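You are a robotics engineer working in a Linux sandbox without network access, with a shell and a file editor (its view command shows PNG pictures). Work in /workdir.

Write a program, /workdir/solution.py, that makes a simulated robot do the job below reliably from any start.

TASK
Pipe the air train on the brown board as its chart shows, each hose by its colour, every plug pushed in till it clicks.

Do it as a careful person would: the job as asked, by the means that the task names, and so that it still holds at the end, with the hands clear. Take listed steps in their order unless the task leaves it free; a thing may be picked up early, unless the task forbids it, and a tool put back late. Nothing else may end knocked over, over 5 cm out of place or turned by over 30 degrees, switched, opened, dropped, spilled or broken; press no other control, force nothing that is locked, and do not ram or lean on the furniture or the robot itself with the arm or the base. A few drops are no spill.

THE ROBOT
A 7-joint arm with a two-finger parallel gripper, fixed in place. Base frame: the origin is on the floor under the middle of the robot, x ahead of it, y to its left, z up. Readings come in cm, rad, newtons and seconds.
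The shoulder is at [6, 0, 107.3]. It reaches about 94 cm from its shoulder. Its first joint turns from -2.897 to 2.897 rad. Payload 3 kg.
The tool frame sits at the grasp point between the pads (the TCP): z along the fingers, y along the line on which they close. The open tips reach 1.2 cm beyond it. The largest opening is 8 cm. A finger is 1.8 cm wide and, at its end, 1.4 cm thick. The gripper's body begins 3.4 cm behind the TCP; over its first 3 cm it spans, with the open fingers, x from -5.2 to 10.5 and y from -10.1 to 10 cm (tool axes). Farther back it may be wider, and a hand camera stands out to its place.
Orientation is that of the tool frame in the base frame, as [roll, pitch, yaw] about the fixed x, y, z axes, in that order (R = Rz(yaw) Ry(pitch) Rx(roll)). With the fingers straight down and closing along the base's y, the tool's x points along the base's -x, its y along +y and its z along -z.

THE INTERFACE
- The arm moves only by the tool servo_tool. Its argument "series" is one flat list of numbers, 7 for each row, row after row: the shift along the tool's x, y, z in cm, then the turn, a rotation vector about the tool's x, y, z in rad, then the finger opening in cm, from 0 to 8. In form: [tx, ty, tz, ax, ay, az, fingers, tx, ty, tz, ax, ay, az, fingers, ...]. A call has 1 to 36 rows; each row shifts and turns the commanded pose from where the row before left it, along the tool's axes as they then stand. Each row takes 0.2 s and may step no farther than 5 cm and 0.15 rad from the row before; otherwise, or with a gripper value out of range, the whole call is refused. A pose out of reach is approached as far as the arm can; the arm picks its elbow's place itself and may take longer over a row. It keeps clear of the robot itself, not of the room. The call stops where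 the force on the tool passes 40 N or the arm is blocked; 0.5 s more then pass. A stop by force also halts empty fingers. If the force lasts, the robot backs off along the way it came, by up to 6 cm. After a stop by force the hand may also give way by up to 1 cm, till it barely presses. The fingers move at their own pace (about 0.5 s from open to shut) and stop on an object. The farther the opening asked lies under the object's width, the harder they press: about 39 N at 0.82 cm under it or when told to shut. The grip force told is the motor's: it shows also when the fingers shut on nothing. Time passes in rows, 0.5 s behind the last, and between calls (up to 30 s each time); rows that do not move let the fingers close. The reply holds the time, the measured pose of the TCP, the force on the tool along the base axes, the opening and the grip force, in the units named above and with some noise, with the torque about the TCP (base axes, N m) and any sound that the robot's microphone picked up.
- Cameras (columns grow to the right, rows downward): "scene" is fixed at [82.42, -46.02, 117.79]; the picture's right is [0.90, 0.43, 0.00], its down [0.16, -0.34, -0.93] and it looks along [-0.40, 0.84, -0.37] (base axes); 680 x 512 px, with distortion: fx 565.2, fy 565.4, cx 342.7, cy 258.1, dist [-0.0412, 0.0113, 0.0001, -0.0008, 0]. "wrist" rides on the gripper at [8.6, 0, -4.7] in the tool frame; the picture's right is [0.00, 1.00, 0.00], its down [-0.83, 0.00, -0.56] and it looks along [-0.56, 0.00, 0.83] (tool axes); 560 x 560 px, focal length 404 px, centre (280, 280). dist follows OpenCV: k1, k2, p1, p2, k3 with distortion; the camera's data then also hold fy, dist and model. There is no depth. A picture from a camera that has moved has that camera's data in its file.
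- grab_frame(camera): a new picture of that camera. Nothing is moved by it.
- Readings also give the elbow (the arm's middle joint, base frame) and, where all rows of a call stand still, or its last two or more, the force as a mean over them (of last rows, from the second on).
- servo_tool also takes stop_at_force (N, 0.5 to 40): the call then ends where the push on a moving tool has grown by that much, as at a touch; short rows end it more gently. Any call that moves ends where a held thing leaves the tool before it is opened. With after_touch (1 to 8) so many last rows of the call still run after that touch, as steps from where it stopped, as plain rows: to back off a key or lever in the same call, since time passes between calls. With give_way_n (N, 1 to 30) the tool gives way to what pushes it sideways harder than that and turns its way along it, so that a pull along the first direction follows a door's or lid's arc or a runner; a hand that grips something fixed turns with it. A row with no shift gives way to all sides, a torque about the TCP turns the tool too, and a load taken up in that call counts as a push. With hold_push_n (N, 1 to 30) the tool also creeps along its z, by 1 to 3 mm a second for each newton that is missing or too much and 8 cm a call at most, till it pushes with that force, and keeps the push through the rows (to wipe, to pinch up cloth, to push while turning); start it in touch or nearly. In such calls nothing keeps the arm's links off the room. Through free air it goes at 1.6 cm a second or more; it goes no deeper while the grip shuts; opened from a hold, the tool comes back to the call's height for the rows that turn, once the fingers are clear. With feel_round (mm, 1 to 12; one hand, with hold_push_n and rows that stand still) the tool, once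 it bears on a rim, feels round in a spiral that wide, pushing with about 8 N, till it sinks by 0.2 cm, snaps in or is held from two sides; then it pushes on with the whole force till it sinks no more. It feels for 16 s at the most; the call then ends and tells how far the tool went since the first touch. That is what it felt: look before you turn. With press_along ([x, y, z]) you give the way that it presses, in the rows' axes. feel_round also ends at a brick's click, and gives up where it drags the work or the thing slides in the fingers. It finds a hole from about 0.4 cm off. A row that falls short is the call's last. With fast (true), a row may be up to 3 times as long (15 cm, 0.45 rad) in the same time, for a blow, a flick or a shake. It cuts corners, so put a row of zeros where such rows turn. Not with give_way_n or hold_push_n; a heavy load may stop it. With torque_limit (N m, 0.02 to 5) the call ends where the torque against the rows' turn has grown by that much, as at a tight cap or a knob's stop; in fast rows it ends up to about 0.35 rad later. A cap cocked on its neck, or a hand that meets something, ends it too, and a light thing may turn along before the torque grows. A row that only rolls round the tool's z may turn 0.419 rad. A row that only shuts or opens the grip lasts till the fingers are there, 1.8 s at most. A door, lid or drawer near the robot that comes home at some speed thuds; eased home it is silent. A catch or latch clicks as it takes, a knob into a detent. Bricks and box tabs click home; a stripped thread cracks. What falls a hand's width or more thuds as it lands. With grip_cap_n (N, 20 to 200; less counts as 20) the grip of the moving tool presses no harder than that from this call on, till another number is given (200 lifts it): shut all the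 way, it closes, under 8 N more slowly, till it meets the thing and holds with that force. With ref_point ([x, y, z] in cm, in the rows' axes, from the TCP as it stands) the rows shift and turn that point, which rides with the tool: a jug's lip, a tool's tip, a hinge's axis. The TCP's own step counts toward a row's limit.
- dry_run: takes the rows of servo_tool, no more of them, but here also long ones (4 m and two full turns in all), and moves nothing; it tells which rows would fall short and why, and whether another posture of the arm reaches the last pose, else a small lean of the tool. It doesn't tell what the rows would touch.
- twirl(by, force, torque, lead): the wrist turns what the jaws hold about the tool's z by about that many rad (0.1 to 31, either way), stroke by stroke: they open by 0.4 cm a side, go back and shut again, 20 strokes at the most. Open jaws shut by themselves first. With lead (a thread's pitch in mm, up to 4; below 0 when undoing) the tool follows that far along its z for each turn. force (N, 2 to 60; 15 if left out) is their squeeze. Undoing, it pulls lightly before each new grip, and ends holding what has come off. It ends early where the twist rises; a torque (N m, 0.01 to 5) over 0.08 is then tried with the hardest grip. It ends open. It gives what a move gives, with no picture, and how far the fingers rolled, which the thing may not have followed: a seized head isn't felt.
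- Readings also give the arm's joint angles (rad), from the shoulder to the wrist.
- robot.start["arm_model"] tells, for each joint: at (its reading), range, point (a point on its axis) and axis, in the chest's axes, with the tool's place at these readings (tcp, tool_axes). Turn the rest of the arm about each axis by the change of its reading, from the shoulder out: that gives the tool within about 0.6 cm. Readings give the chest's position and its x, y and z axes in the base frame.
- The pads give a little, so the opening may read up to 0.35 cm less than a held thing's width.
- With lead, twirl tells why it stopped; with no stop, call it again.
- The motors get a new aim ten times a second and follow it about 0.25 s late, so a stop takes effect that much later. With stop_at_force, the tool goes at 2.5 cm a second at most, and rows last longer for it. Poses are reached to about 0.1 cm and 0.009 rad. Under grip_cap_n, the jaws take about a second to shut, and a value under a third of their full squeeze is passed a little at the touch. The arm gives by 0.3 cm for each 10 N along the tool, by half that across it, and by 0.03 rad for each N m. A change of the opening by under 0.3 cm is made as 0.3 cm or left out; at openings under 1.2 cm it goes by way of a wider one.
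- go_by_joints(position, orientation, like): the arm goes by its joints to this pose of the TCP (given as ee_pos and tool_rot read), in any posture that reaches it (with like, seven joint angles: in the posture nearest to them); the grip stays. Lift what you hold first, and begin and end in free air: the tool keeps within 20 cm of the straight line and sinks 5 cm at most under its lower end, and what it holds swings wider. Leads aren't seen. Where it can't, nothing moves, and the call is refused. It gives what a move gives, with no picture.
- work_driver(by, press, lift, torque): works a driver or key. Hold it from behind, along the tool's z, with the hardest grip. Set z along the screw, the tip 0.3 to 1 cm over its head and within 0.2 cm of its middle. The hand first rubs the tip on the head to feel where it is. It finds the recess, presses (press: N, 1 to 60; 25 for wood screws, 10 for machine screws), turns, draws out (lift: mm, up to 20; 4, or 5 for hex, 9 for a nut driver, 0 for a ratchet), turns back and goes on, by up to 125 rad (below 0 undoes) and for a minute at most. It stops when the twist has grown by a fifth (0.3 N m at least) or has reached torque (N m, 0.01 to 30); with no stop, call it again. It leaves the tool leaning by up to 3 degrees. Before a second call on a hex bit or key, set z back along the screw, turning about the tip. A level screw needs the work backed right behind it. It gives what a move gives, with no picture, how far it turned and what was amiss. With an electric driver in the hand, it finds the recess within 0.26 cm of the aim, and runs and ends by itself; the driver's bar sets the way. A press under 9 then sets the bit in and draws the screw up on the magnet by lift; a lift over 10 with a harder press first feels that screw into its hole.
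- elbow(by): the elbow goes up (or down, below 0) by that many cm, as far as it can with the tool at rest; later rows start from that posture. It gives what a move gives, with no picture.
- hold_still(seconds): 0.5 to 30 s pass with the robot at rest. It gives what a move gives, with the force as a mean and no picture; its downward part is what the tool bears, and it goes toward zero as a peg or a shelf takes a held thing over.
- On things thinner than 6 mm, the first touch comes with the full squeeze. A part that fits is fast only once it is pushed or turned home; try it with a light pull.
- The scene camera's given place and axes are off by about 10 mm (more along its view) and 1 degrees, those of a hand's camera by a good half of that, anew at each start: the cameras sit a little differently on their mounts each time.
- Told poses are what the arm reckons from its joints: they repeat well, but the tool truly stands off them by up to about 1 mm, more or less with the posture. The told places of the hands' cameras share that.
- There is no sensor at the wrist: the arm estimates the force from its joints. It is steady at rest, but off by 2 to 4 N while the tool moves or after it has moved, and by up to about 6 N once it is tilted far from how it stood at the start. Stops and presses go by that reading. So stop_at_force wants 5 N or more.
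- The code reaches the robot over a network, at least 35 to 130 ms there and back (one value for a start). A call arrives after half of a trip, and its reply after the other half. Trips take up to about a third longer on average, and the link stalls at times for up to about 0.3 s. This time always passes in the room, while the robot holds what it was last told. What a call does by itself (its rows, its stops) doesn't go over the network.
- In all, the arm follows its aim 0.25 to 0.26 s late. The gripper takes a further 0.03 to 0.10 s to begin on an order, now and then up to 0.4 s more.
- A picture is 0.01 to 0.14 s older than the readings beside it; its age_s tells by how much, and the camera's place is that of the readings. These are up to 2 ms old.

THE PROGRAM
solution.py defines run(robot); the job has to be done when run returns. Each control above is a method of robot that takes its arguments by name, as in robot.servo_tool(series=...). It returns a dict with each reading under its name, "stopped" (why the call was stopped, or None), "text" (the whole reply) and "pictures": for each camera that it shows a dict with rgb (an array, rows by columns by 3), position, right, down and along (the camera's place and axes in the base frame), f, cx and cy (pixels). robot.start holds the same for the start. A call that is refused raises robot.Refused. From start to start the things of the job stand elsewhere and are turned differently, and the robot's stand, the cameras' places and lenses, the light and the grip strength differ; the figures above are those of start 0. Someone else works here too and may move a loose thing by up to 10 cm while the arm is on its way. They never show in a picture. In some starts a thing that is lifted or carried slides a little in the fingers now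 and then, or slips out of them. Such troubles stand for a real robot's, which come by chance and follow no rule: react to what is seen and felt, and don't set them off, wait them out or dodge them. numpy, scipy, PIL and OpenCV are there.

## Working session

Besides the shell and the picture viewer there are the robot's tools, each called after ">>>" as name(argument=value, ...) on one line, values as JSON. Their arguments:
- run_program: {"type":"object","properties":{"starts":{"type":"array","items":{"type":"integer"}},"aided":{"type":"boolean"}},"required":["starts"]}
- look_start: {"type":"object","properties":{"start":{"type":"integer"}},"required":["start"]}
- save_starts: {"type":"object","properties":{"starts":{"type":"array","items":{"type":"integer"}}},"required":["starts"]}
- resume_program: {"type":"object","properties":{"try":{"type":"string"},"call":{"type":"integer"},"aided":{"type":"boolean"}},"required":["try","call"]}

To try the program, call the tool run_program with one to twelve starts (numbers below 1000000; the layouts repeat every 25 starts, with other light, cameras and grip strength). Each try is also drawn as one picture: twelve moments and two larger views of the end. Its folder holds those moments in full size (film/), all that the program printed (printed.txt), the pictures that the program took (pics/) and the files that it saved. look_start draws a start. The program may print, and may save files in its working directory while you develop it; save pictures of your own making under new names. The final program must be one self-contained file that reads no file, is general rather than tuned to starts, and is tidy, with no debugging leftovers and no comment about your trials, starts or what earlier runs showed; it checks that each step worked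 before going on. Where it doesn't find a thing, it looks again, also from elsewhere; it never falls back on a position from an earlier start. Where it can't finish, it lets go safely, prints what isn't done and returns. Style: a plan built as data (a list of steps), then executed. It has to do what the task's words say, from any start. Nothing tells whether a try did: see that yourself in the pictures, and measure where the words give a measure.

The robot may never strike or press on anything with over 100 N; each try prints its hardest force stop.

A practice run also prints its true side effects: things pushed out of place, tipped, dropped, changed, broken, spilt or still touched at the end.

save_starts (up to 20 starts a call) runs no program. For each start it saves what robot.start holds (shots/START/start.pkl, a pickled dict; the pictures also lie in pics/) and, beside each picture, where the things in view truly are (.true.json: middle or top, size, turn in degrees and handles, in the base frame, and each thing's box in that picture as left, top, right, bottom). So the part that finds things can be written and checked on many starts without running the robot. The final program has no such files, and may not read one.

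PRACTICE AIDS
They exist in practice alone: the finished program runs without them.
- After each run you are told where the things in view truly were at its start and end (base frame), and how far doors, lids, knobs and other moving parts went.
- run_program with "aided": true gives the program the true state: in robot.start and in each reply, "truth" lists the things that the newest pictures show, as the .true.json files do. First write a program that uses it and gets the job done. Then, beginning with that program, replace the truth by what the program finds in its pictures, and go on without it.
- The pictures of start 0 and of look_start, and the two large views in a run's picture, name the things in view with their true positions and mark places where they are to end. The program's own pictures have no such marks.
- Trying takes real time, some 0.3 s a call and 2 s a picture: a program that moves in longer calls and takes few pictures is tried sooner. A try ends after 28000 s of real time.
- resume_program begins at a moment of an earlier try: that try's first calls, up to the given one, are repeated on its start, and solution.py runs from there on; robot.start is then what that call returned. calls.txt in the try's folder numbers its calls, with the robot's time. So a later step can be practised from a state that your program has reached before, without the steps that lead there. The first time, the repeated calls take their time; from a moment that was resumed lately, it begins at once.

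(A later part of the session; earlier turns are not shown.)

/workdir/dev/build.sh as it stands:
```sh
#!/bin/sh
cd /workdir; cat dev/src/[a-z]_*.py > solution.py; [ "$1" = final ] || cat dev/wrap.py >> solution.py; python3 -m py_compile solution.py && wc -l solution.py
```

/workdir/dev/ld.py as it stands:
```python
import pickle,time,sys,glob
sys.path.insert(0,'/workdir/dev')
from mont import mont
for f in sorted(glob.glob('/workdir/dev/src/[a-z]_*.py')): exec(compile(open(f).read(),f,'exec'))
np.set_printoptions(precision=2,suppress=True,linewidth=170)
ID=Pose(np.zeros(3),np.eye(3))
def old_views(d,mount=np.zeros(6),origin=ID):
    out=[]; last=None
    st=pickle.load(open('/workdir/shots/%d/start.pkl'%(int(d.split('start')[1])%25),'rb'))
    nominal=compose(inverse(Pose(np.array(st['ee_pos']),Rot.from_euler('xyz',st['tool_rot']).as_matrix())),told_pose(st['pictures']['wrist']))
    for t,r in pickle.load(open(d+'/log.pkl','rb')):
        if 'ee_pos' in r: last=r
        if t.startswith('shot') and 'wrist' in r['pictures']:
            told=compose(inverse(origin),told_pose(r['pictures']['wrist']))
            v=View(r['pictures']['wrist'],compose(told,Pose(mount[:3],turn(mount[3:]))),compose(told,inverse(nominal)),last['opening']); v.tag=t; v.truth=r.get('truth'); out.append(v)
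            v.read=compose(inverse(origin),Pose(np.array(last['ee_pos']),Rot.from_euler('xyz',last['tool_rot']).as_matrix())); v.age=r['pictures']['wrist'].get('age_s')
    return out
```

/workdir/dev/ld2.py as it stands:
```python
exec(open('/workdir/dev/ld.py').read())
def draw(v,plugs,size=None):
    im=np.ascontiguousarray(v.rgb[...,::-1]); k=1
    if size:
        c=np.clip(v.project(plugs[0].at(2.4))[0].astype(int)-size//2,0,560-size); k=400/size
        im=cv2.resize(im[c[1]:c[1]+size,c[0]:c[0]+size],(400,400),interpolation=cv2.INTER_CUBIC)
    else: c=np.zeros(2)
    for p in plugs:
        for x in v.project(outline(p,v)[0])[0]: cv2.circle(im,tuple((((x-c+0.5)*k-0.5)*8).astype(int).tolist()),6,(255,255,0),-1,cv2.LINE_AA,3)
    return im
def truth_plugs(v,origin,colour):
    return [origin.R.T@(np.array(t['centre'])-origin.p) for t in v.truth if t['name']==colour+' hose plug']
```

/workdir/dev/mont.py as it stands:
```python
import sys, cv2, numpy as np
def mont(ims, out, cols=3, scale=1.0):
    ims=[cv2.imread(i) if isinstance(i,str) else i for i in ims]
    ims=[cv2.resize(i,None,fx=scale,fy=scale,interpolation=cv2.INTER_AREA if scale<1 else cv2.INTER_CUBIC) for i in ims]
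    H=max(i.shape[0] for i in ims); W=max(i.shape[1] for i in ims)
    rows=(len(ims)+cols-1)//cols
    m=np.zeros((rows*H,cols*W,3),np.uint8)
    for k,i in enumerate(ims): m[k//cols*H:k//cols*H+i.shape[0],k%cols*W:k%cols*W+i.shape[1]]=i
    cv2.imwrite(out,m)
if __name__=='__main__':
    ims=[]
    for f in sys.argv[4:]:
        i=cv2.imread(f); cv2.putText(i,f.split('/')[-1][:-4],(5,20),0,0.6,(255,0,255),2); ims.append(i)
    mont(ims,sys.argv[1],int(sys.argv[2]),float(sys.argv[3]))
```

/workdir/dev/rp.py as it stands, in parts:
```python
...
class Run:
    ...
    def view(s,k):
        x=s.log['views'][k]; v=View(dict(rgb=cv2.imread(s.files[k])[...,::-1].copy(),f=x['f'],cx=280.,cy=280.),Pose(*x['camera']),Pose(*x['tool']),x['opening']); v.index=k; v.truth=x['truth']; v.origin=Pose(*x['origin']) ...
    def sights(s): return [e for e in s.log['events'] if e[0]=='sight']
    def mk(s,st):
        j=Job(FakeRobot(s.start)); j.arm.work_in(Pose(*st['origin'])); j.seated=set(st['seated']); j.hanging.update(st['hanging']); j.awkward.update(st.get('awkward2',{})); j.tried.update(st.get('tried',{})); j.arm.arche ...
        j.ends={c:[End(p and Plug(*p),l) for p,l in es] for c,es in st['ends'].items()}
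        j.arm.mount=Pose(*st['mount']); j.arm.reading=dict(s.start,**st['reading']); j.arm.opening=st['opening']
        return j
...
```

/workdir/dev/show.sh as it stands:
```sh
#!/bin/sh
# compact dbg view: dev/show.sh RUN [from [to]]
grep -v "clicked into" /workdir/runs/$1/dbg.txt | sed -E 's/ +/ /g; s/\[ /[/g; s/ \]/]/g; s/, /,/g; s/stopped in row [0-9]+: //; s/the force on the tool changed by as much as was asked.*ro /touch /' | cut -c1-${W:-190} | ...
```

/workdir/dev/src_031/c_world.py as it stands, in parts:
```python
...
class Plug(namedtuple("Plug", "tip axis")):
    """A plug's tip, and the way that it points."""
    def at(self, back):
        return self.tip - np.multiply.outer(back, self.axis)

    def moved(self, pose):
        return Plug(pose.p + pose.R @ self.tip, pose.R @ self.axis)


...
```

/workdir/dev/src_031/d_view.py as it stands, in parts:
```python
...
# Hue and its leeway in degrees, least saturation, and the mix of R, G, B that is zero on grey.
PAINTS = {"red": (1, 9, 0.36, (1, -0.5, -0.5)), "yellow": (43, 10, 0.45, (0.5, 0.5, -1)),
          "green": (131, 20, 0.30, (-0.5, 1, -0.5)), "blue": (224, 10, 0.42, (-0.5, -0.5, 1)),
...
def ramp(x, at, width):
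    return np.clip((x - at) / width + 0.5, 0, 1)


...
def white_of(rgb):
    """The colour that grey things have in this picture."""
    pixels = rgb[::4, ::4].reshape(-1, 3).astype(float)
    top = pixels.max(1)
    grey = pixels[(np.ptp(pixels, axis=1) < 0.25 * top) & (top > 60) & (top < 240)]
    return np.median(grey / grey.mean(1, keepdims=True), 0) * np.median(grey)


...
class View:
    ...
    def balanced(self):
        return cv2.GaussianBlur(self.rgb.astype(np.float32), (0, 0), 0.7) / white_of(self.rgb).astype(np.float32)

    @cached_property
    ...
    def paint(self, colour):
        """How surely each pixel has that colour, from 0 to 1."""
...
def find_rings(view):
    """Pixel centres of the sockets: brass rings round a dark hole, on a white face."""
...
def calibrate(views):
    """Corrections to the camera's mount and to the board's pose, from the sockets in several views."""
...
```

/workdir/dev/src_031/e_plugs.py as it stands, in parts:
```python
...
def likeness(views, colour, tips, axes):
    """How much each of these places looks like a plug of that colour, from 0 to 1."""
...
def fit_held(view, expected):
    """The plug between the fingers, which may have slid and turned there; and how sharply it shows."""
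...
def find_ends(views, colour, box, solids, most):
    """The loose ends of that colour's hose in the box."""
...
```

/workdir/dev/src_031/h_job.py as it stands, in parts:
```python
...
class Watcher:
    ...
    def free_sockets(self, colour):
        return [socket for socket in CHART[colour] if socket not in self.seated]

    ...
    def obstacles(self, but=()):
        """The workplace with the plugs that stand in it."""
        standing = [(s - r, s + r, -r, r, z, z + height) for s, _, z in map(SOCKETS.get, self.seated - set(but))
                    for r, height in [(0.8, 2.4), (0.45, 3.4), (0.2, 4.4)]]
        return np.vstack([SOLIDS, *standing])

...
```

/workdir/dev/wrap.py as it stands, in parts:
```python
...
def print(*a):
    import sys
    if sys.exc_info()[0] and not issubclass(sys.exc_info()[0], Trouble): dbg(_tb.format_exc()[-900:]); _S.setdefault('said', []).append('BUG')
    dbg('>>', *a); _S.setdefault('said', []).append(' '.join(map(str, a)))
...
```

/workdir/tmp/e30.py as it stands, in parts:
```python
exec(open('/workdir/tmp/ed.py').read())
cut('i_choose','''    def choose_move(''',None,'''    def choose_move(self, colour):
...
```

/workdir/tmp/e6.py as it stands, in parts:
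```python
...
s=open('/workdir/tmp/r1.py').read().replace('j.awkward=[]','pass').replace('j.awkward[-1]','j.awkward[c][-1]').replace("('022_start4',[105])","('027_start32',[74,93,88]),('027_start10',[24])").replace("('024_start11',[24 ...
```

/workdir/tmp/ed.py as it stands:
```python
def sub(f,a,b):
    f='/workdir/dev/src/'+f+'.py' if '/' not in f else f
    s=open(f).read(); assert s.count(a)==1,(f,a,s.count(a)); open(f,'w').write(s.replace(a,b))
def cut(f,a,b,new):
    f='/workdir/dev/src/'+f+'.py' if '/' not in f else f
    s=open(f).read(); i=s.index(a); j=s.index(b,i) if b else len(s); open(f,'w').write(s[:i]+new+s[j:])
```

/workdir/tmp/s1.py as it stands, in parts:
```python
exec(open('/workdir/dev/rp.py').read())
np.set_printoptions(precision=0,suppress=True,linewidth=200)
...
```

View /workdir/tmp/m.png

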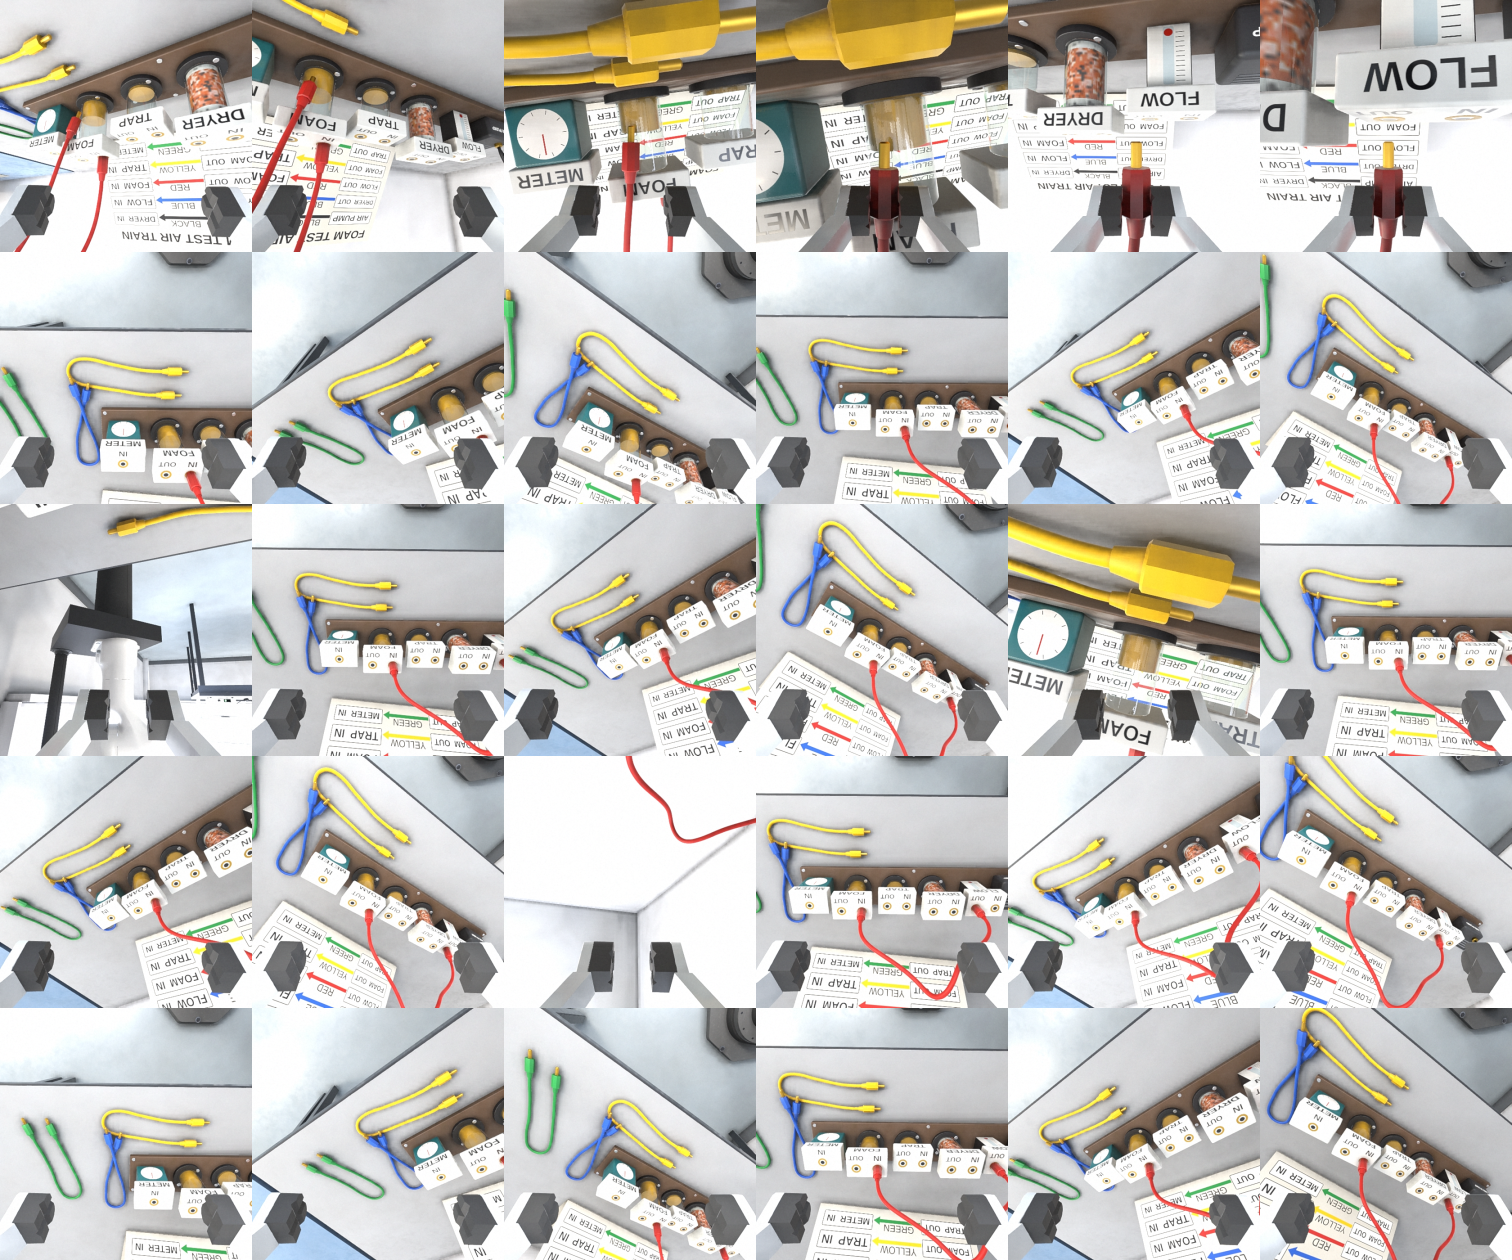

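>>> run_program(starts=[24,22,21], aided=true)

```text
start 24: the program ran to its end; ended at 2018 s after 1396 calls; force stops 0; side effects: none; picture: runs/032_start24/film.png
truly, at the start (base frame, cm): blue air hose middle [74.8, 20.3, 74.6]; blue hose plug middle [67.4, 11.3, 75.3], turned 41.0 degrees; blue hose plug middle [66.8, 13.6, 74.9], turned 30.0 degrees; red air hose middle [36.2, 43.9, 74.4]; red hose plug middle [44.6, 35.4, 74.7], turned 16.0 degrees; red hose plug middle [40.0, 33.6, 74.7], turned 20.0 degrees; yellow air hose middle [61.1, 14.8, 74.4]; yellow hose plug middle [52.0, 22.0, 74.7], turned -144.0 degrees; yellow hose plug middle [55.9, 24.9, 74.7], turned -156.0 degrees; green air hose middle [81.7, 9.8, 74.4]; green hose plug middle [78.2, -1.8, 74.7], turned -39.0 degrees; green hose plug middle [74.7, 1.7, 74.7], turned -29.0 degrees; black air hose middle [30.3, 65.7, 76.9]; black hose plug middle [17.3, 64.8, 74.7], turned -55.0 degrees
truly, at the end (base frame, cm): blue air hose middle [46.1, 46.2, 96.3]; blue hose plug middle [42.3, 50.5, 84.6], turned -142.0 degrees; blue hose plug middle [51.1, 41.7, 86.1], turned -153.0 degrees; red air hose middle [54.1, 41.8, 94.4]; red hose plug middle [45.0, 47.8, 84.6], turned -54.0 degrees; red hose plug middle [60.5, 32.3, 86.1], turned -46.0 degrees; yellow air hose middle [59.7, 14.9, 74.4]; yellow hose plug middle [50.6, 22.1, 74.7], turned -149.0 degrees; yellow hose plug middle [55.3, 25.6, 74.7], turned -162.0 degrees; green air hose middle [62.6, 30.3, 94.6]; green hose plug middle [67.9, 24.9, 84.1], turned -42.0 degrees; green hose plug middle [57.2, 35.6, 84.1], turned -45.0 degrees; black air hose middle [44.3, 53.0, 91.0]; black hose plug middle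 [48.3, 44.4, 86.1], turned 71.0 degrees
k the blue hose: the open hand stopped short of its grasp | check the yellow hose: the yellow hose is not to be seen | check the yellow hose: the yellow hose is no longer where it was | check the yellow hose: the yellow hose is no longer where it was | not done: yellow in FOAM OUT, yellow in TRAP IN

start 22: the program ran to its end; ended at 1122 s after 780 calls; force stops 0; side effects: none; picture: runs/032_start22/film.png
truly, at the start (base frame, cm): blue air hose middle [73.7, 26.3, 74.4]; blue hose plug middle [66.4, 17.2, 74.7], turned -55.0 degrees; blue hose plug middle [65.3, 19.5, 74.7], turned -46.0 degrees; red air hose middle [21.5, 48.3, 74.4]; red hose plug middle [30.3, 40.3, 74.7], turned 30.0 degrees; red hose plug middle [26.0, 38.1, 74.7], turned 29.0 degrees; yellow air hose middle [43.2, 25.1, 74.4]; yellow hose plug middle [32.3, 29.6, 74.7], turned -131.0 degrees; yellow hose plug middle [35.6, 33.2, 74.7], turned -132.0 degrees; green air hose middle [73.4, 13.9, 74.4]; green hose plug middle [70.5, 2.4, 74.7], turned -31.0 degrees; green hose plug middle [66.5, 5.2, 74.7], turned -36.0 degrees; black air hose middle [22.3, 63.9, 76.9]; black hose plug middle [10.2, 58.9, 74.7], turned -52.0 degrees
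truly, at the end (base frame, cm): blue air hose middle [73.5, 26.4, 74.4]; blue hose plug middle [66.4, 17.2, 74.7], turned -53.0 degrees; blue hose plug middle [64.3, 20.1, 74.7], turned -56.0 degrees; red air hose middle [46.3, 40.6, 94.6]; red hose plug middle [37.9, 47.8, 84.6], turned -12.0 degrees; red hose plug middle [53.4, 32.3, 86.1], turned -1.0 degrees; yellow air hose middle [51.1, 34.9, 95.9]; yellow hose plug middle [56.1, 29.6, 86.1], turned 94.0 degrees; yellow hose plug middle [47.4, 38.3, 84.1], turned 89.0 degrees; green air hose middle [55.6, 30.9, 94.8]; green hose plug middle [60.9, 24.8, 84.1], turned 94.0 degrees; green hose plug middle [50.1, 35.6, 84.1], turned 92.0 degrees; black air hose middle [34.3, 52.7, 92.8]; black hose plug middle [41.2, 44.4, 86.1], turned 55.0 degrees
 hand can't bring the blue hose to a better place | check the blue hose: the open hand stopped short of its grasp | check the blue hose: the hand can't bring the blue hose to a better place | check the blue hose: the open hand stopped short of its grasp | not done: blue in DRYER OUT, blue in FLOW IN

start 21: the program ran to its end; ended at 872 s after 646 calls; force stops 0; side effects: none; picture: runs/032_start21/film.png
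truly, at the start (base frame, cm): blue air hose middle [67.1, -36.4, 74.4]; blue hose plug middle [55.6, -38.0, 74.7], turned -101.0 degrees; blue hose plug middle [56.3, -36.1, 74.7], turned -87.0 degrees; red air hose middle [58.8, 14.2, 74.4]; red hose plug middle [60.4, 2.4, 74.7], turned -10.0 degrees; red hose plug middle [55.6, 3.5, 74.7], turned -12.0 degrees; yellow air hose middle [60.1, -26.5, 74.4]; yellow hose plug middle [55.5, -15.5, 74.7], turned 179.0 degrees; yellow hose plug middle [60.4, -15.5, 74.7], turned -174.0 degrees; green air hose middle [71.4, -43.7, 74.4]; green hose plug middle [62.1, -51.0, 74.7], turned -71.0 degrees; green hose plug middle [60.7, -46.4, 74.7], turned -71.0 degrees; black air hose middle [70.5, 31.0, 77.0]; black hose plug middle [58.6, 39.6, 74.7], turned -108.0 degrees
truly, at the end (base frame, cm): blue air hose middle [72.2, 6.2, 94.5]; blue hose plug middle [70.6, -1.5, 86.1], turned 51.0 degrees; blue hose plug middle [70.6, 10.7, 84.6], turned 0.0 degrees; red air hose middle [72.3, -4.2, 94.8]; red hose plug middle [70.6, -15.0, 86.2], turned -36.0 degrees; red hose plug middle [70.6, 6.9, 84.6], turned -50.0 degrees; yellow air hose middle [70.1, -11.4, 95.8]; yellow hose plug middle [70.6, -18.8, 86.1], turned 87.0 degrees; yellow hose plug middle [70.6, -6.4, 84.1], turned 43.0 degrees; green air hose middle [71.6, -18.0, 93.9]; green hose plug middle [70.6, -10.3, 84.2], turned -89.0 degrees; green hose plug middle [70.6, -25.5, 84.1], turned -1.0 degrees; black air hose middle [72.2, 12.9, 92.6]; black hose plug middle [70.6, 2.3, 86.1], turned 0.0 degrees
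pipe the yellow hose: the open hand stopped short of its grasp | all nine plugs are in
```

```bash
cd /workdir; W=200 dev/show.sh 032_start24 | grep -v refused | grep -v '^ ' | sed -n '1,32p' | cut -c1-230; cat > tmp/t1.py <<'E'
exec(open('/workdir/dev/rp.py').read())
R=Run('032_start24')
ims=[]
for k in [8,12,13,35,36,37]:
    v=R.view(k); print(k,white_of(v.rgb), (v.rgb.max(2)>=254).mean(), (v.rgb.min(2)>=254).mean())
    ims.append(np.vstack([v.rgb[...,::-1],np.repeat((v.paint('yellow')*255).astype(np.uint8)[...,None],3,2)]))
cv2.imwrite('tmp/m.png',cv2.resize(np.hstack(ims[2:]),None,fx=0.7,fy=0.7,interpolation=cv2.INTER_AREA))
E
python tmp/t1.py
```

```text
[33 #29 v9] board [42.26 50.51 73.99] shoulder [10.1 -61.36 33.3] mount [-0.17 0.23 0.19]
[63 #53 v17] survey {'red': [(True,38),(True,38)],'yellow': [],'green': [(True,38),(True,38)],'blue': [(True,38),(True,38)],'black': [(True,38)]} set()
[77 #55 v17] other posture [1.1 -0.01 -0.19 2.28 0.03 1.09 0.11] [0.78 -0.01 0.13 2.28 0.03 1.09 0.11]
[88 #64 v20] located red [17,18,19] (([10.3,-13.5,0.8],[0.97,-0.25,-0.03]),38,[4.9,-5.5]) (([12.3,-9.1,0.8],[0.97,-0.24,-0.04]),38,[-6.7,-6.7]) err [0.2,0.2]
[88 #64 v20] pick [10.29 -13.52 0.85] way [-0. 0.11 -0.99] skew -16 slant 45 3.4 room 0.7 hose 0.91 FOAM IN -50 [4.87 0. -5.51] 1s
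[118 #84 v23] held change [0.15 0.16 0.19] th 45.0>45.0 (46.2) sharp 38 w 1.4
[132 #93 v24] into FOAM IN depths [0.47 1.05 1.49] off [-0.14 0.03]
[148 #105 v27] located red [24,25,26] (([28.9,-3.5,5.5],[-0.08,0.03,-1.0]),16,np.False_) err [1.1] truth [[29.0,-3.6,6.6],[25.8,-0.0,12.1]]
[148 #105 v27] pick [28.85 -3.52 5.48] way [-0.1 0.99 0.04] skew 0 slant 35 3.4 room 0.6 hose 0.53 FLOW OUT -20 0s
[162 #114 v28] ! servo_tool [] touch [-2.5,0.5,2.1] w 3.4
[164 #115 v28] ! servo_tool [] touch [-1.6,3.1,-1.4] w 3.4
[165 #115 v28] >> pipe the red hose: the open hand stopped short of its grasp
[182 #129 v31] located red [28,29,30] (([28.9,-3.9,6.7],[-0.19,-0.41,-0.89]),15,np.False_) err [0.4] truth [[29.0,-3.6,6.6],[25.8,-0.0,12.1]]
[182 #129 v31] RESEAT [28.85 -3.95 6.67] ('FOAM IN',array([0.17,0.98,0.]),array([3.69,-3.36,-5.43]),'FOAM IN','-50',array([26.25,-4.97,6.67])) 1s
[206 #145 v31] ! servo_tool ['heard: pop'] [-1.3,0.4,-2.4] w 1.4
[216 #151 v32] held change [-0.01 0.03 0.08] th 44.7>46.4 (48.1) sharp 36 w 1.4
[229 #160 v33] into FOAM IN depths [0.22 0.91 1.45] off [0.03 0.06]
[246 #174 v36] located red [33,34,35] (([26.9,-4.9,5.4],[0.01,0.28,-0.96]),15,np.False_) err [0.2]
[246 #174 v36] pick [26.87 -4.86 5.37] way [-0. 0.96 0.28] skew 24 slant 54 3.4 room 0.9 hose 0.41 FLOW OUT 0 1s
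[275 #194 v39] held change [0.23 -0.13 0.34] th 54.2>54.0 (53.4) sharp 36 w 1.4
[289 #203 v40] into FLOW OUT depths [0.47 0.96 1.48] off [0.06 0.03]
[328 #235 v49] located yellow [46,47,48] (None,24,None) err [] truth [[27.0,-13.3,0.7],[27.8,-8.5,0.7]]
[328 #235 v49] MOVE arc 8 [21.5 -7.95 15.26] z [-0.02 0.88 0.47] by [-9.31 -6.7 -13.57] turn -56 top 34 9s
[346 #240 v49] other posture [1.63 1.26 -0.67 2.51 -2.28 2.06 0.88] [1.23 1. -0.5 2.56 -2.72 2.3 0.56]
[349 #242 v50] >> pipe the yellow hose: the yellow hose is no longer where it was
[400 #281 v59] located yellow [56,57,58] (None,23,None) err [] truth [[27.0,-13.3,0.7],[27.8,-8.5,0.7]]
[400 #281 v59] MOVE arc 18 [28.85 -4.53 9.08] z [-0.04 0.99 -0.14] by [-22.79 -5.33 -7.12] turn -99 top 30 2s
[416 #289 v60] >> pipe the yellow hose: the yellow hose is no longer where it was
[460 #323 v69] located yellow [66,67,68] (([20.2,-2.4,4.0],[0.17,0.45,-0.88]),37,np.False_) err [10.3] truth [[27.0,-13.3,0.7],[27.8,-8.5,0.7]]
[460 #323 v69] MOVE arc 18 [24.2 -11.06 20.51] z [-0.17 0.92 0.37] by [-28.27 0.93 -18.86] turn 86 top 29 4s
[476 #330 v70] >> pipe the yellow hose: the yellow hose is no longer where it was
[518 #362 v79] located yellow [76,77,78] (None,18,None) err [] truth [[27.0,-13.3,0.7],[27.8,-8.5,0.7]]
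8 [187.   186.37 187.67] 0.2847704081632653 0.20152104591836734
12 [198.41 199.71 202.18] 0.16686224489795917 0.09781887755102041
13 [200.8  202.   203.56] 0.16427295918367346 0.09747448979591837
35 [189.31 188.64 189.  ] 0.33956632653061225 0.23965880102040815
36 [159.72 160.56 162.87] 0.23230229591836735 0.17128188775510203
37 [145.86 146.57 148.35] 0.16879145408163265 0.12621811224489796
```

View /workdir/tmp/m.png

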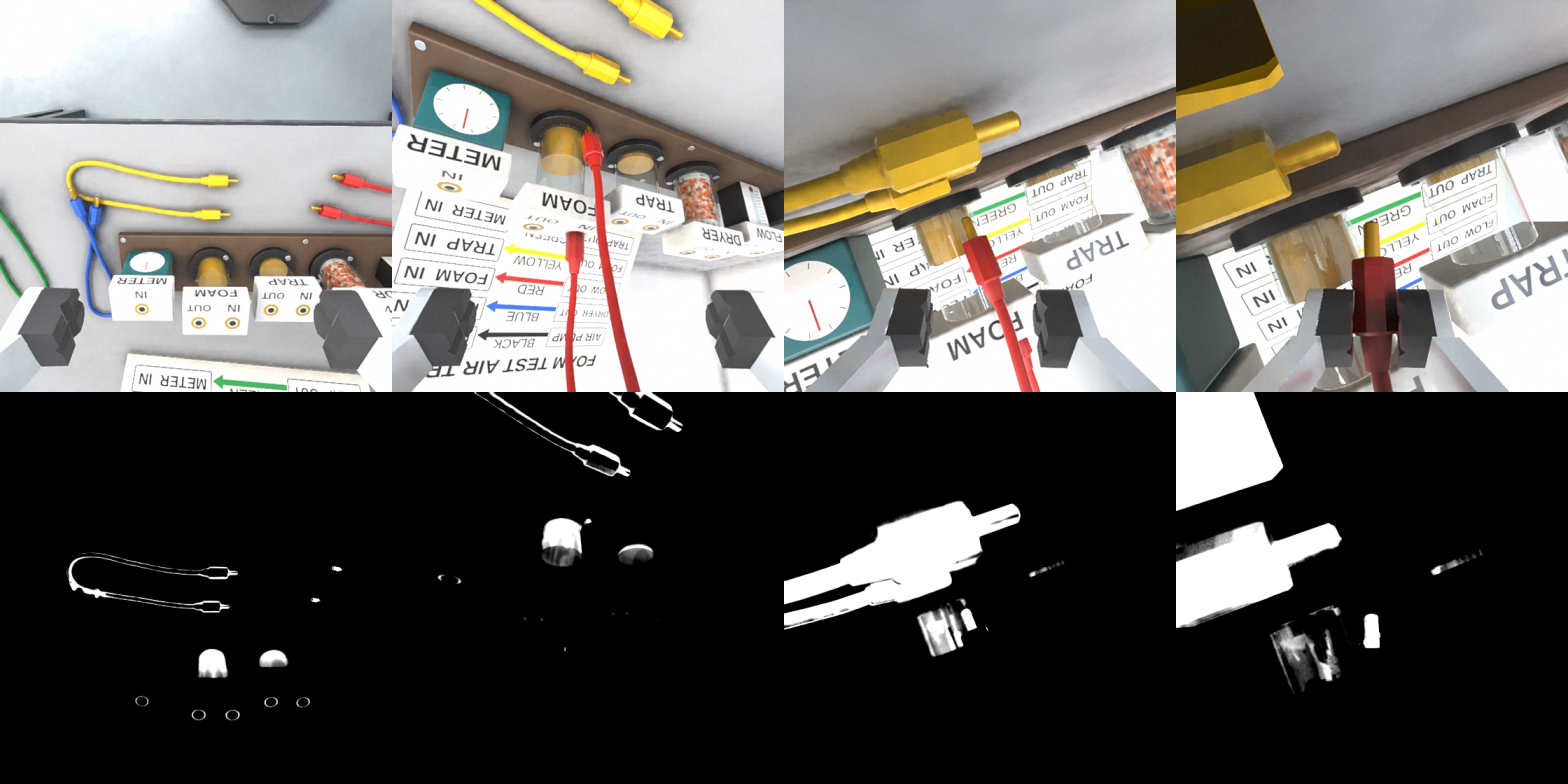

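```bash
cd /workdir; cat > tmp/t1.py <<'E'
exec(open('/workdir/dev/rp.py').read())
np.set_printoptions(precision=2,suppress=True,linewidth=200)
R=Run('032_start24')
v=R.view(13); h,s,val=v.hsv
for x in (200,250,305,335):
    print(x); 
    for y in range(297,315,1):
        if s[y,x]>0.1: print('  ',y,v.rgb[y,x],'%.0f %.2f %.2f'%(h[y,x],s[y,x],val[y,x]))
E
python tmp/t1.py; ls shots | tr '\n' ' '
```

```text
200
   297 [255 253  67] 58 0.73 1.27
   298 [252 237  70] 55 0.69 1.25
   299 [240 218 104] 51 0.57 1.17
   300 [205 186 133] 46 0.37 1.03
   301 [182 172 156] 41 0.18 0.93
250
   299 [148 142 137] 35 0.12 0.75
   300 [148 136 110] 43 0.29 0.80
   301 [194 177 101] 49 0.48 1.00
   302 [254 240 105] 54 0.60 1.20
   303 [255 250  79] 57 0.68 1.27
   304 [255 254  71] 59 0.72 1.27
   305 [255 251  69] 58 0.72 1.27
   306 [254 239  78] 55 0.67 1.24
   307 [236 213 108] 50 0.55 1.14
   308 [185 168 121] 46 0.37 0.96
   309 [167 158 145] 40 0.18 0.86
305
   297 [146 134 110] 39 0.28 0.76
   298 [170 143  88] 41 0.49 0.84
   299 [182 147  55] 44 0.66 0.94
   300 [228 197  70] 49 0.68 1.11
   301 [255 255 103] 57 0.64 1.24
   302 [255 253  88] 59 0.65 1.27
   303 [253 251  82] 59 0.67 1.26
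   304 [254 254  83] 59 0.68 1.27
   305 [255 254  80] 59 0.69 1.27
   306 [255 255  77] 59 0.71 1.27
   307 [253 251  66] 59 0.74 1.26
   308 [254 249  59] 58 0.77 1.26
   309 [252 247  55] 58 0.78 1.26
   310 [255 248  58] 58 0.77 1.27
   311 [255 251  66] 58 0.74 1.27
   312 [255 243  80] 55 0.72 1.20
   313 [189 160  41] 49 0.73 0.98
   314 [157 128  61] 43 0.59 0.81
335
0 1 10 11 12 13 14 2 3 4 5 6 7 8 9 
```

>>> save_starts(starts=[1000,1001,1002,1003,1004,1005,1006,1007,1008,1009,1010,1011,1012,1013,1014,1015,1016,1017,1018,1019])

```text
shots/1000: start.pkl, pics/000_scene.true.json, pics/000_wrist.true.json
shots/1001: start.pkl, pics/000_scene.true.json, pics/000_wrist.true.json
shots/1002: start.pkl, pics/000_scene.true.json, pics/000_wrist.true.json
shots/1003: start.pkl, pics/000_scene.true.json, pics/000_wrist.true.json
shots/1004: start.pkl, pics/000_scene.true.json, pics/000_wrist.true.json
shots/1005: start.pkl, pics/000_scene.true.json, pics/000_wrist.true.json
shots/1006: start.pkl, pics/000_scene.true.json, pics/000_wrist.true.json
shots/1007: start.pkl, pics/000_scene.true.json, pics/000_wrist.true.json
shots/1008: start.pkl, pics/000_scene.true.json, pics/000_wrist.true.json
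shots/1009: start.pkl, pics/000_scene.true.json, pics/000_wrist.true.json
shots/1010: start.pkl, pics/000_scene.true.json, pics/000_wrist.true.json
shots/1011: start.pkl, pics/000_scene.true.json, pics/000_wrist.true.json
shots/1012: start.pkl, pics/000_scene.true.json, pics/000_wrist.true.json
shots/1013: start.pkl, pics/000_scene.true.json, pics/000_wrist.true.json
shots/1014: start.pkl, pics/000_scene.true.json, pics/000_wrist.true.json
shots/1015: start.pkl, pics/000_scene.true.json, pics/000_wrist.true.json
shots/1016: start.pkl, pics/000_scene.true.json, pics/000_wrist.true.json
shots/1017: start.pkl, pics/000_scene.true.json, pics/000_wrist.true.json
shots/1018: start.pkl, pics/000_scene.true.json, pics/000_wrist.true.json
shots/1019: start.pkl, pics/000_scene.true.json, pics/000_wrist.true.json
```

```bash
cd /workdir; cat > tmp/t2.py <<'E'
exec(open('/workdir/dev/ld.py').read())
import os,re
np.set_printoptions(precision=2,suppress=True,linewidth=200)
seen={}
for d in sorted(glob.glob('runs/*_start*')):
    n=int(d.split('start')[1]); fs=sorted([f for f in glob.glob(d+'/pics/*_wrist.png')],key=lambda f:int(os.path.basename(f).split('_')[0]))
    if len(fs)>30: seen[n]=(d,fs)
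rows=[]
for n,(d,fs) in seen.items():
    ims=[cv2.imread(f)[...,::-1] for f in fs[10:18]]
    w=np.median([white_of(i) for i in ims],0); c=np.mean([(i.max(2)>=253).mean() for i in ims])
    g=ims[3].astype(np.float32).mean(2); noise=np.median(np.abs(g-cv2.GaussianBlur(g,(0,0),1.5)))
    rows.append((w.mean(),n,d,w/w.mean(),c,noise))
for r in sorted(rows,key=lambda r:r[0]): print('%.0f'%r[0],r[2][5:],r[3],'%.2f %.2f'%r[4:],end=' | ')
print()
print(sorted(int(white_of(cv2.imread(f)[...,::-1]).mean()) for f in glob.glob('shots/*/pics/000_wrist.png')))
E
python tmp/t2.py
```

```text
122 027_start38 [1.05 1.01 0.95] 0.00 0.77 | 127 022_start1 [1.04 1.02 0.94] 0.00 0.65 | 127 027_start26 [1.03 1.   0.97] 0.00 0.93 | 129 028_start35 [1. 1. 1.] 0.00 0.78 | 129 029_start54 [1.04 0.99 0.96] 0.00 0.83 | 131 030_start110 [0.96 0.98 1.06] 0.00 1.55 | 131 031_start15 [0.99 0.99 1.01] 0.00 1.42 | 132 031_start23 [1.02 1.01 0.98] 0.00 0.72 | 132 020_start5 [1.01 1.   0.99] 0.00 0.96 | 133 028_start57 [1.01 1.   0.99] 0.00 0.77 | 133 027_start31 [0.99 1.01 1.01] 0.00 1.17 | 133 026_start2 [1.03 0.99 0.98] 0.00 1.85 | 134 029_start50 [1.05 1.02 0.93] 0.00 0.63 | 134 024_start13 [1.02 0.99 0.99] 0.00 1.23 | 135 022_start6 [1.04 1.   0.97] 0.00 0.91 | 135 029_start62 [1.03 1.01 0.96] 0.00 0.61 | 135 031_start17 [0.98 1.   1.02] 0.00 1.39 | 137 027_start11 [1.07 1.   0.93] 0.00 1.64 | 137 029_start60 [0.98 1.01 1.01] 0.00 1.54 | 137 028_start33 [1.01 0.99 0.99] 0.00 1.16 | 138 031_start19 [1.   1.   0.99] 0.00 0.67 | 138 030_start104 [1.03 0.98 0.99] 0.00 1.89 | 139 027_start12 [0.95 1.03 1.02] 0.00 1.07 | 140 029_start55 [1.01 1.   0.99] 0.00 0.66 | 140 031_start16 [0.98 1.   1.02] 0.00 0.99 | 142 028_start39 [1.02 1.02 0.97] 0.00 1.14 | 143 028_start56 [0.98 0.99 1.02] 0.00 1.71 | 144 028_start36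 [0.98 1.01 1.02] 0.00 1.34 | 144 027_start34 [1.   1.   0.99] 0.00 0.82 | 144 026_start3 [1.05 1.   0.95] 0.01 1.28 | 145 027_start30 [1.04 0.99 0.97] 0.00 1.21 | 146 032_start22 [0.99 1.01 1.  ] 0.00 0.78 | 147 027_start10 [1.   1.01 0.99] 0.00 1.61 | 147 028_start28 [1.01 0.99 1.  ] 0.00 0.69 | 147 026_start4 [0.99 1.   1.01] 0.00 1.52 | 148 032_start21 [0.99 1.01 1.  ] 0.00 0.72 | 148 027_start32 [0.97 1.01 1.03] 0.00 1.14 | 149 030_start114 [1.   1.01 0.99] 0.00 1.58 | 149 030_start106 [1.02 0.98 1.  ] 0.01 0.93 | 149 031_start18 [1.01 0.99 1.  ] 0.00 1.27 | 150 026_start0 [1.02 1.   0.98] 0.00 1.06 | 150 024_start9 [1.04 0.98 0.98] 0.01 0.72 | 151 028_start29 [1.02 0.99 0.98] 0.01 0.84 | 152 028_start25 [1.06 1.02 0.92] 0.01 0.70 | 152 028_start51 [0.98 1.01 1.02] 0.00 0.86 | 153 026_start8 [0.93 1.   1.07] 0.01 1.64 | 154 030_start107 [1.   1.01 1.  ] 0.01 1.27 | 155 026_start14 [0.97 1.01 1.02] 0.01 0.85 | 157 030_start111 [1.01 1.02 0.98] 0.01 1.73 | 162 029_start58 [1.   0.99 1.01] 0.02 0.89 | 164 028_start27 [1.01 0.99 1.  ] 0.01 0.81 | 166 031_start20 [1.03 0.98 0.98] 0.05 1.24 | 166 028_start37 [0.96 1.   1.04] 0.01 1.45 | 166 024_start7 [1.01 0.99 1.01] 0.03 0.82 | 168 030_start108 [0.98 0.99 1.03] 0.02 0.92 | 169 030_start102 [0.97 1.01 1.02] 0.03 1.04 | 200 032_start24 [0.99 1.   1.01] 0.13 1.16 | 
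[122, 128, 128, 131, 132, 132, 134, 136, 138, 142, 142, 143, 143, 146, 146, 147, 148, 149, 150, 150, 154, 157, 157, 159, 159, 161, 162, 162, 163, 165, 166, 167, 171, 172, 174]
```

```bash
cd /workdir; cat > tmp/e1.py <<'E'
exec(open('/workdir/tmp/ed.py').read())
sub('d_view','''        return cv2.GaussianBlur(self.rgb.astype(np.float32), (0, 0), 0.7) / white_of(self.rgb).astype(np.float32)
''','''        """The picture with grey things at 1. Where bright light has cut off the red in yellow, it is made up for."""
        red, green, blue = cv2.split(self.rgb.astype(np.float32))
        red += ramp(red, 240, 20) * np.maximum(0, blue + (green - blue) / 0.72 - red)
        return cv2.GaussianBlur(cv2.merge([red, green, blue]), (0, 0), 0.7) / white_of(self.rgb).astype(np.float32)
''')
sub('d_view','''"yellow": (43, 10, 0.45''','''"yellow": (45, 12, 0.45''')
E
python tmp/e1.py; dev/build.sh; cat > tmp/g1.py <<'E'
# perception under changed exposure: python tmp/g1.py GREY run...
exec(open('/workdir/dev/rp.py').read())
import sys,time
np.set_printoptions(precision=1,suppress=True,linewidth=200)
target=float(sys.argv[1]); rng=np.random.default_rng(0)
for run in sys.argv[2:]:
    R=Run(run); grey=np.median([white_of(R.view(k).rgb).mean() for k in range(9,17)]); g=target/grey if target else 1
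    def view(k):
        v=R.view(k); v.rgb=np.clip(v.rgb*g+(rng.normal(0,2,v.rgb.shape) if g<1 else 0),0,255).astype(np.uint8); return v
    # board
    vs=[view(k) for k in range(1,9)]
    try: m,c=calibrate(vs); out='rings %s corr %.2f'%([len(find_rings(v)) for v in vs],np.linalg.norm(c.p)) if 0 else 'rings %s'%[len(find_rings(v)) for v in vs]
    except Exception as e: out='calib '+str(e)
    res=[]
    seen=set()
    for e in R.sights():
        if not e[2] or e[2][0] in seen or len(e[2])>4: continue
        loc=[x for x in R.log['events'] if x[0]=='located' and x[2]==e[2] and x[1]==e[1]]
        first=e[1]=='yellow' and run.endswith('24')
        if not loc and not first: continue
        seen.add(e[2][0]); j=R.mk(e[4]); vs=[view(k) for k in e[2]]
        ends=find_ends(vs,e[1],e[3],j.obstacles(),len(j.free_sockets(e[1])))
        tr=sum([truth_plugs(v,v.origin,e[1]) for v in vs],[])
        errs=[min([np.linalg.norm(x.plug.at(2.4)-t) for t in tr],default=9) for x in ends]
        ok=len(ends)==len(j.free_sockets(e[1])) and max(errs)<0.4
        res.append('.' if ok else ' %s v%d %s '%(e[1],e[2][0],np.array(errs)))
        if len(res)>=13: break
    H=[]
    for e in R.log['events']:
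        if e[0]=='held' and len(H)<24:
            v0,v=R.view(e[2]),view(e[2]); ex=Plug(*e[3]).moved(v.tool)
            (a,sa),(b,sb)=fit_held(v0,ex),fit_held(v,ex); l=likeness([v],e[1],*b)[0]
            H.append((np.linalg.norm(a.tip-b.tip),sb,l))
    H=np.array(H)
    print(run,'g %.2f'%g,out,''.join(res),'| held shift max %.2f sharp min %.0f like min %.2f'%(H[:,0].max(),H[:,1].min(),H[:,2].min()),flush=True)
E
(python tmp/g1.py 0 032_start24 > tmp/o0.txt 2>&1; python tmp/g1.py 235 032_start24 030_start102 030_start107 >> tmp/o0.txt 2>&1 & python tmp/g1.py 85 030_start110 030_start104 032_start21 > tmp/o1.txt 2>&1; wait); cat tmp/o0.txt tmp/o1.txt
```

```text
1982 solution.py
032_start24 g 1.00 rings [9, 6, 8, 6, 8, 5, 9, 6] . red v24 [1.1] .. yellow v40 []  yellow v43 []  yellow v46 [0.1 0.6] . yellow v53 [0.1] .... | held shift max 0.00 sharp min 26 like min 0.82
032_start24 g 1.18 rings [9, 6, 8, 6, 8, 5, 8, 6] . red v24 [1.] .. yellow v40 []  yellow v43 []  yellow v46 [0.5 0.5] ...... | held shift max 0.17 sharp min 26 like min 0.68
030_start102 g 1.39 rings [9, 6, 8, 5, 8, 5, 9, 6] ...... blue v59 []  blue v63 [0.2] .. | held shift max 0.33 sharp min 25 like min 0.86
030_start107 g 1.53 rings [9, 6, 8, 6, 7, 5, 9, 6] ... red v32 [0.5] ..... blue v71 [0.3] .. | held shift max 0.23 sharp min 26 like min 0.79
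030_start110 g 0.65 rings [9, 6, 8, 6, 8, 5, 9, 7] .. red v29 [0.4] .......... | held shift max 0.02 sharp min 27 like min 0.71
030_start104 g 0.62 rings [9, 6, 8, 6, 8, 5, 9, 7] ............ | held shift max 0.41 sharp min 26 like min 0.70
032_start21 g 0.58 rings [9, 6, 8, 6, 8, 5, 9, 7] .... yellow v43 [0.8]  yellow v48 [1.8]  yellow v51 [1.2] ...... | held shift max 0.02 sharp min 27 like min 0.80
```

```bash
cd /workdir; (python tmp/g1.py 0 030_start102 030_start107 > tmp/o0.txt 2>&1 & python tmp/g1.py 0 032_start21 > tmp/o1.txt 2>&1; wait); cat tmp/o0.txt tmp/o1.txt; cat > tmp/t1.py <<'E'
exec(open('/workdir/dev/rp.py').read())
ims=[]
for run,k,g,c in [('030_start102',59,1.39,'blue'),('030_start107',71,1.53,'blue'),('032_start21',48,0.58,'yellow'),('032_start24',25,1,'red')]:
    v=Run(run).view(k); v.rgb=np.clip(v.rgb*g,0,255).astype(np.uint8)
    m=np.stack([v.paint(c),v.paint('brass'),v.paint(c)],2)
    ims.append(np.vstack([v.rgb[...,::-1],(m*255).astype(np.uint8)]))
cv2.imwrite('tmp/m.png',cv2.resize(np.hstack(ims),None,fx=0.7,fy=0.7,interpolation=cv2.INTER_AREA))
E
python tmp/t1.py
```

```text
030_start102 g 1.00 rings [9, 6, 8, 5, 8, 5, 9, 6] .......... | held shift max 0.00 sharp min 25 like min 0.86
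030_start107 g 1.00 rings [9, 6, 8, 6, 7, 5, 9, 6] ... red v32 [0.5] ........ | held shift max 0.00 sharp min 25 like min 0.79
032_start21 g 1.00 rings [9, 6, 8, 6, 8, 5, 9, 6] .... yellow v43 [0.8]  yellow v48 [1.8]  yellow v51 [1.3] ...... | held shift max 0.00 sharp min 27 like min 0.82
```

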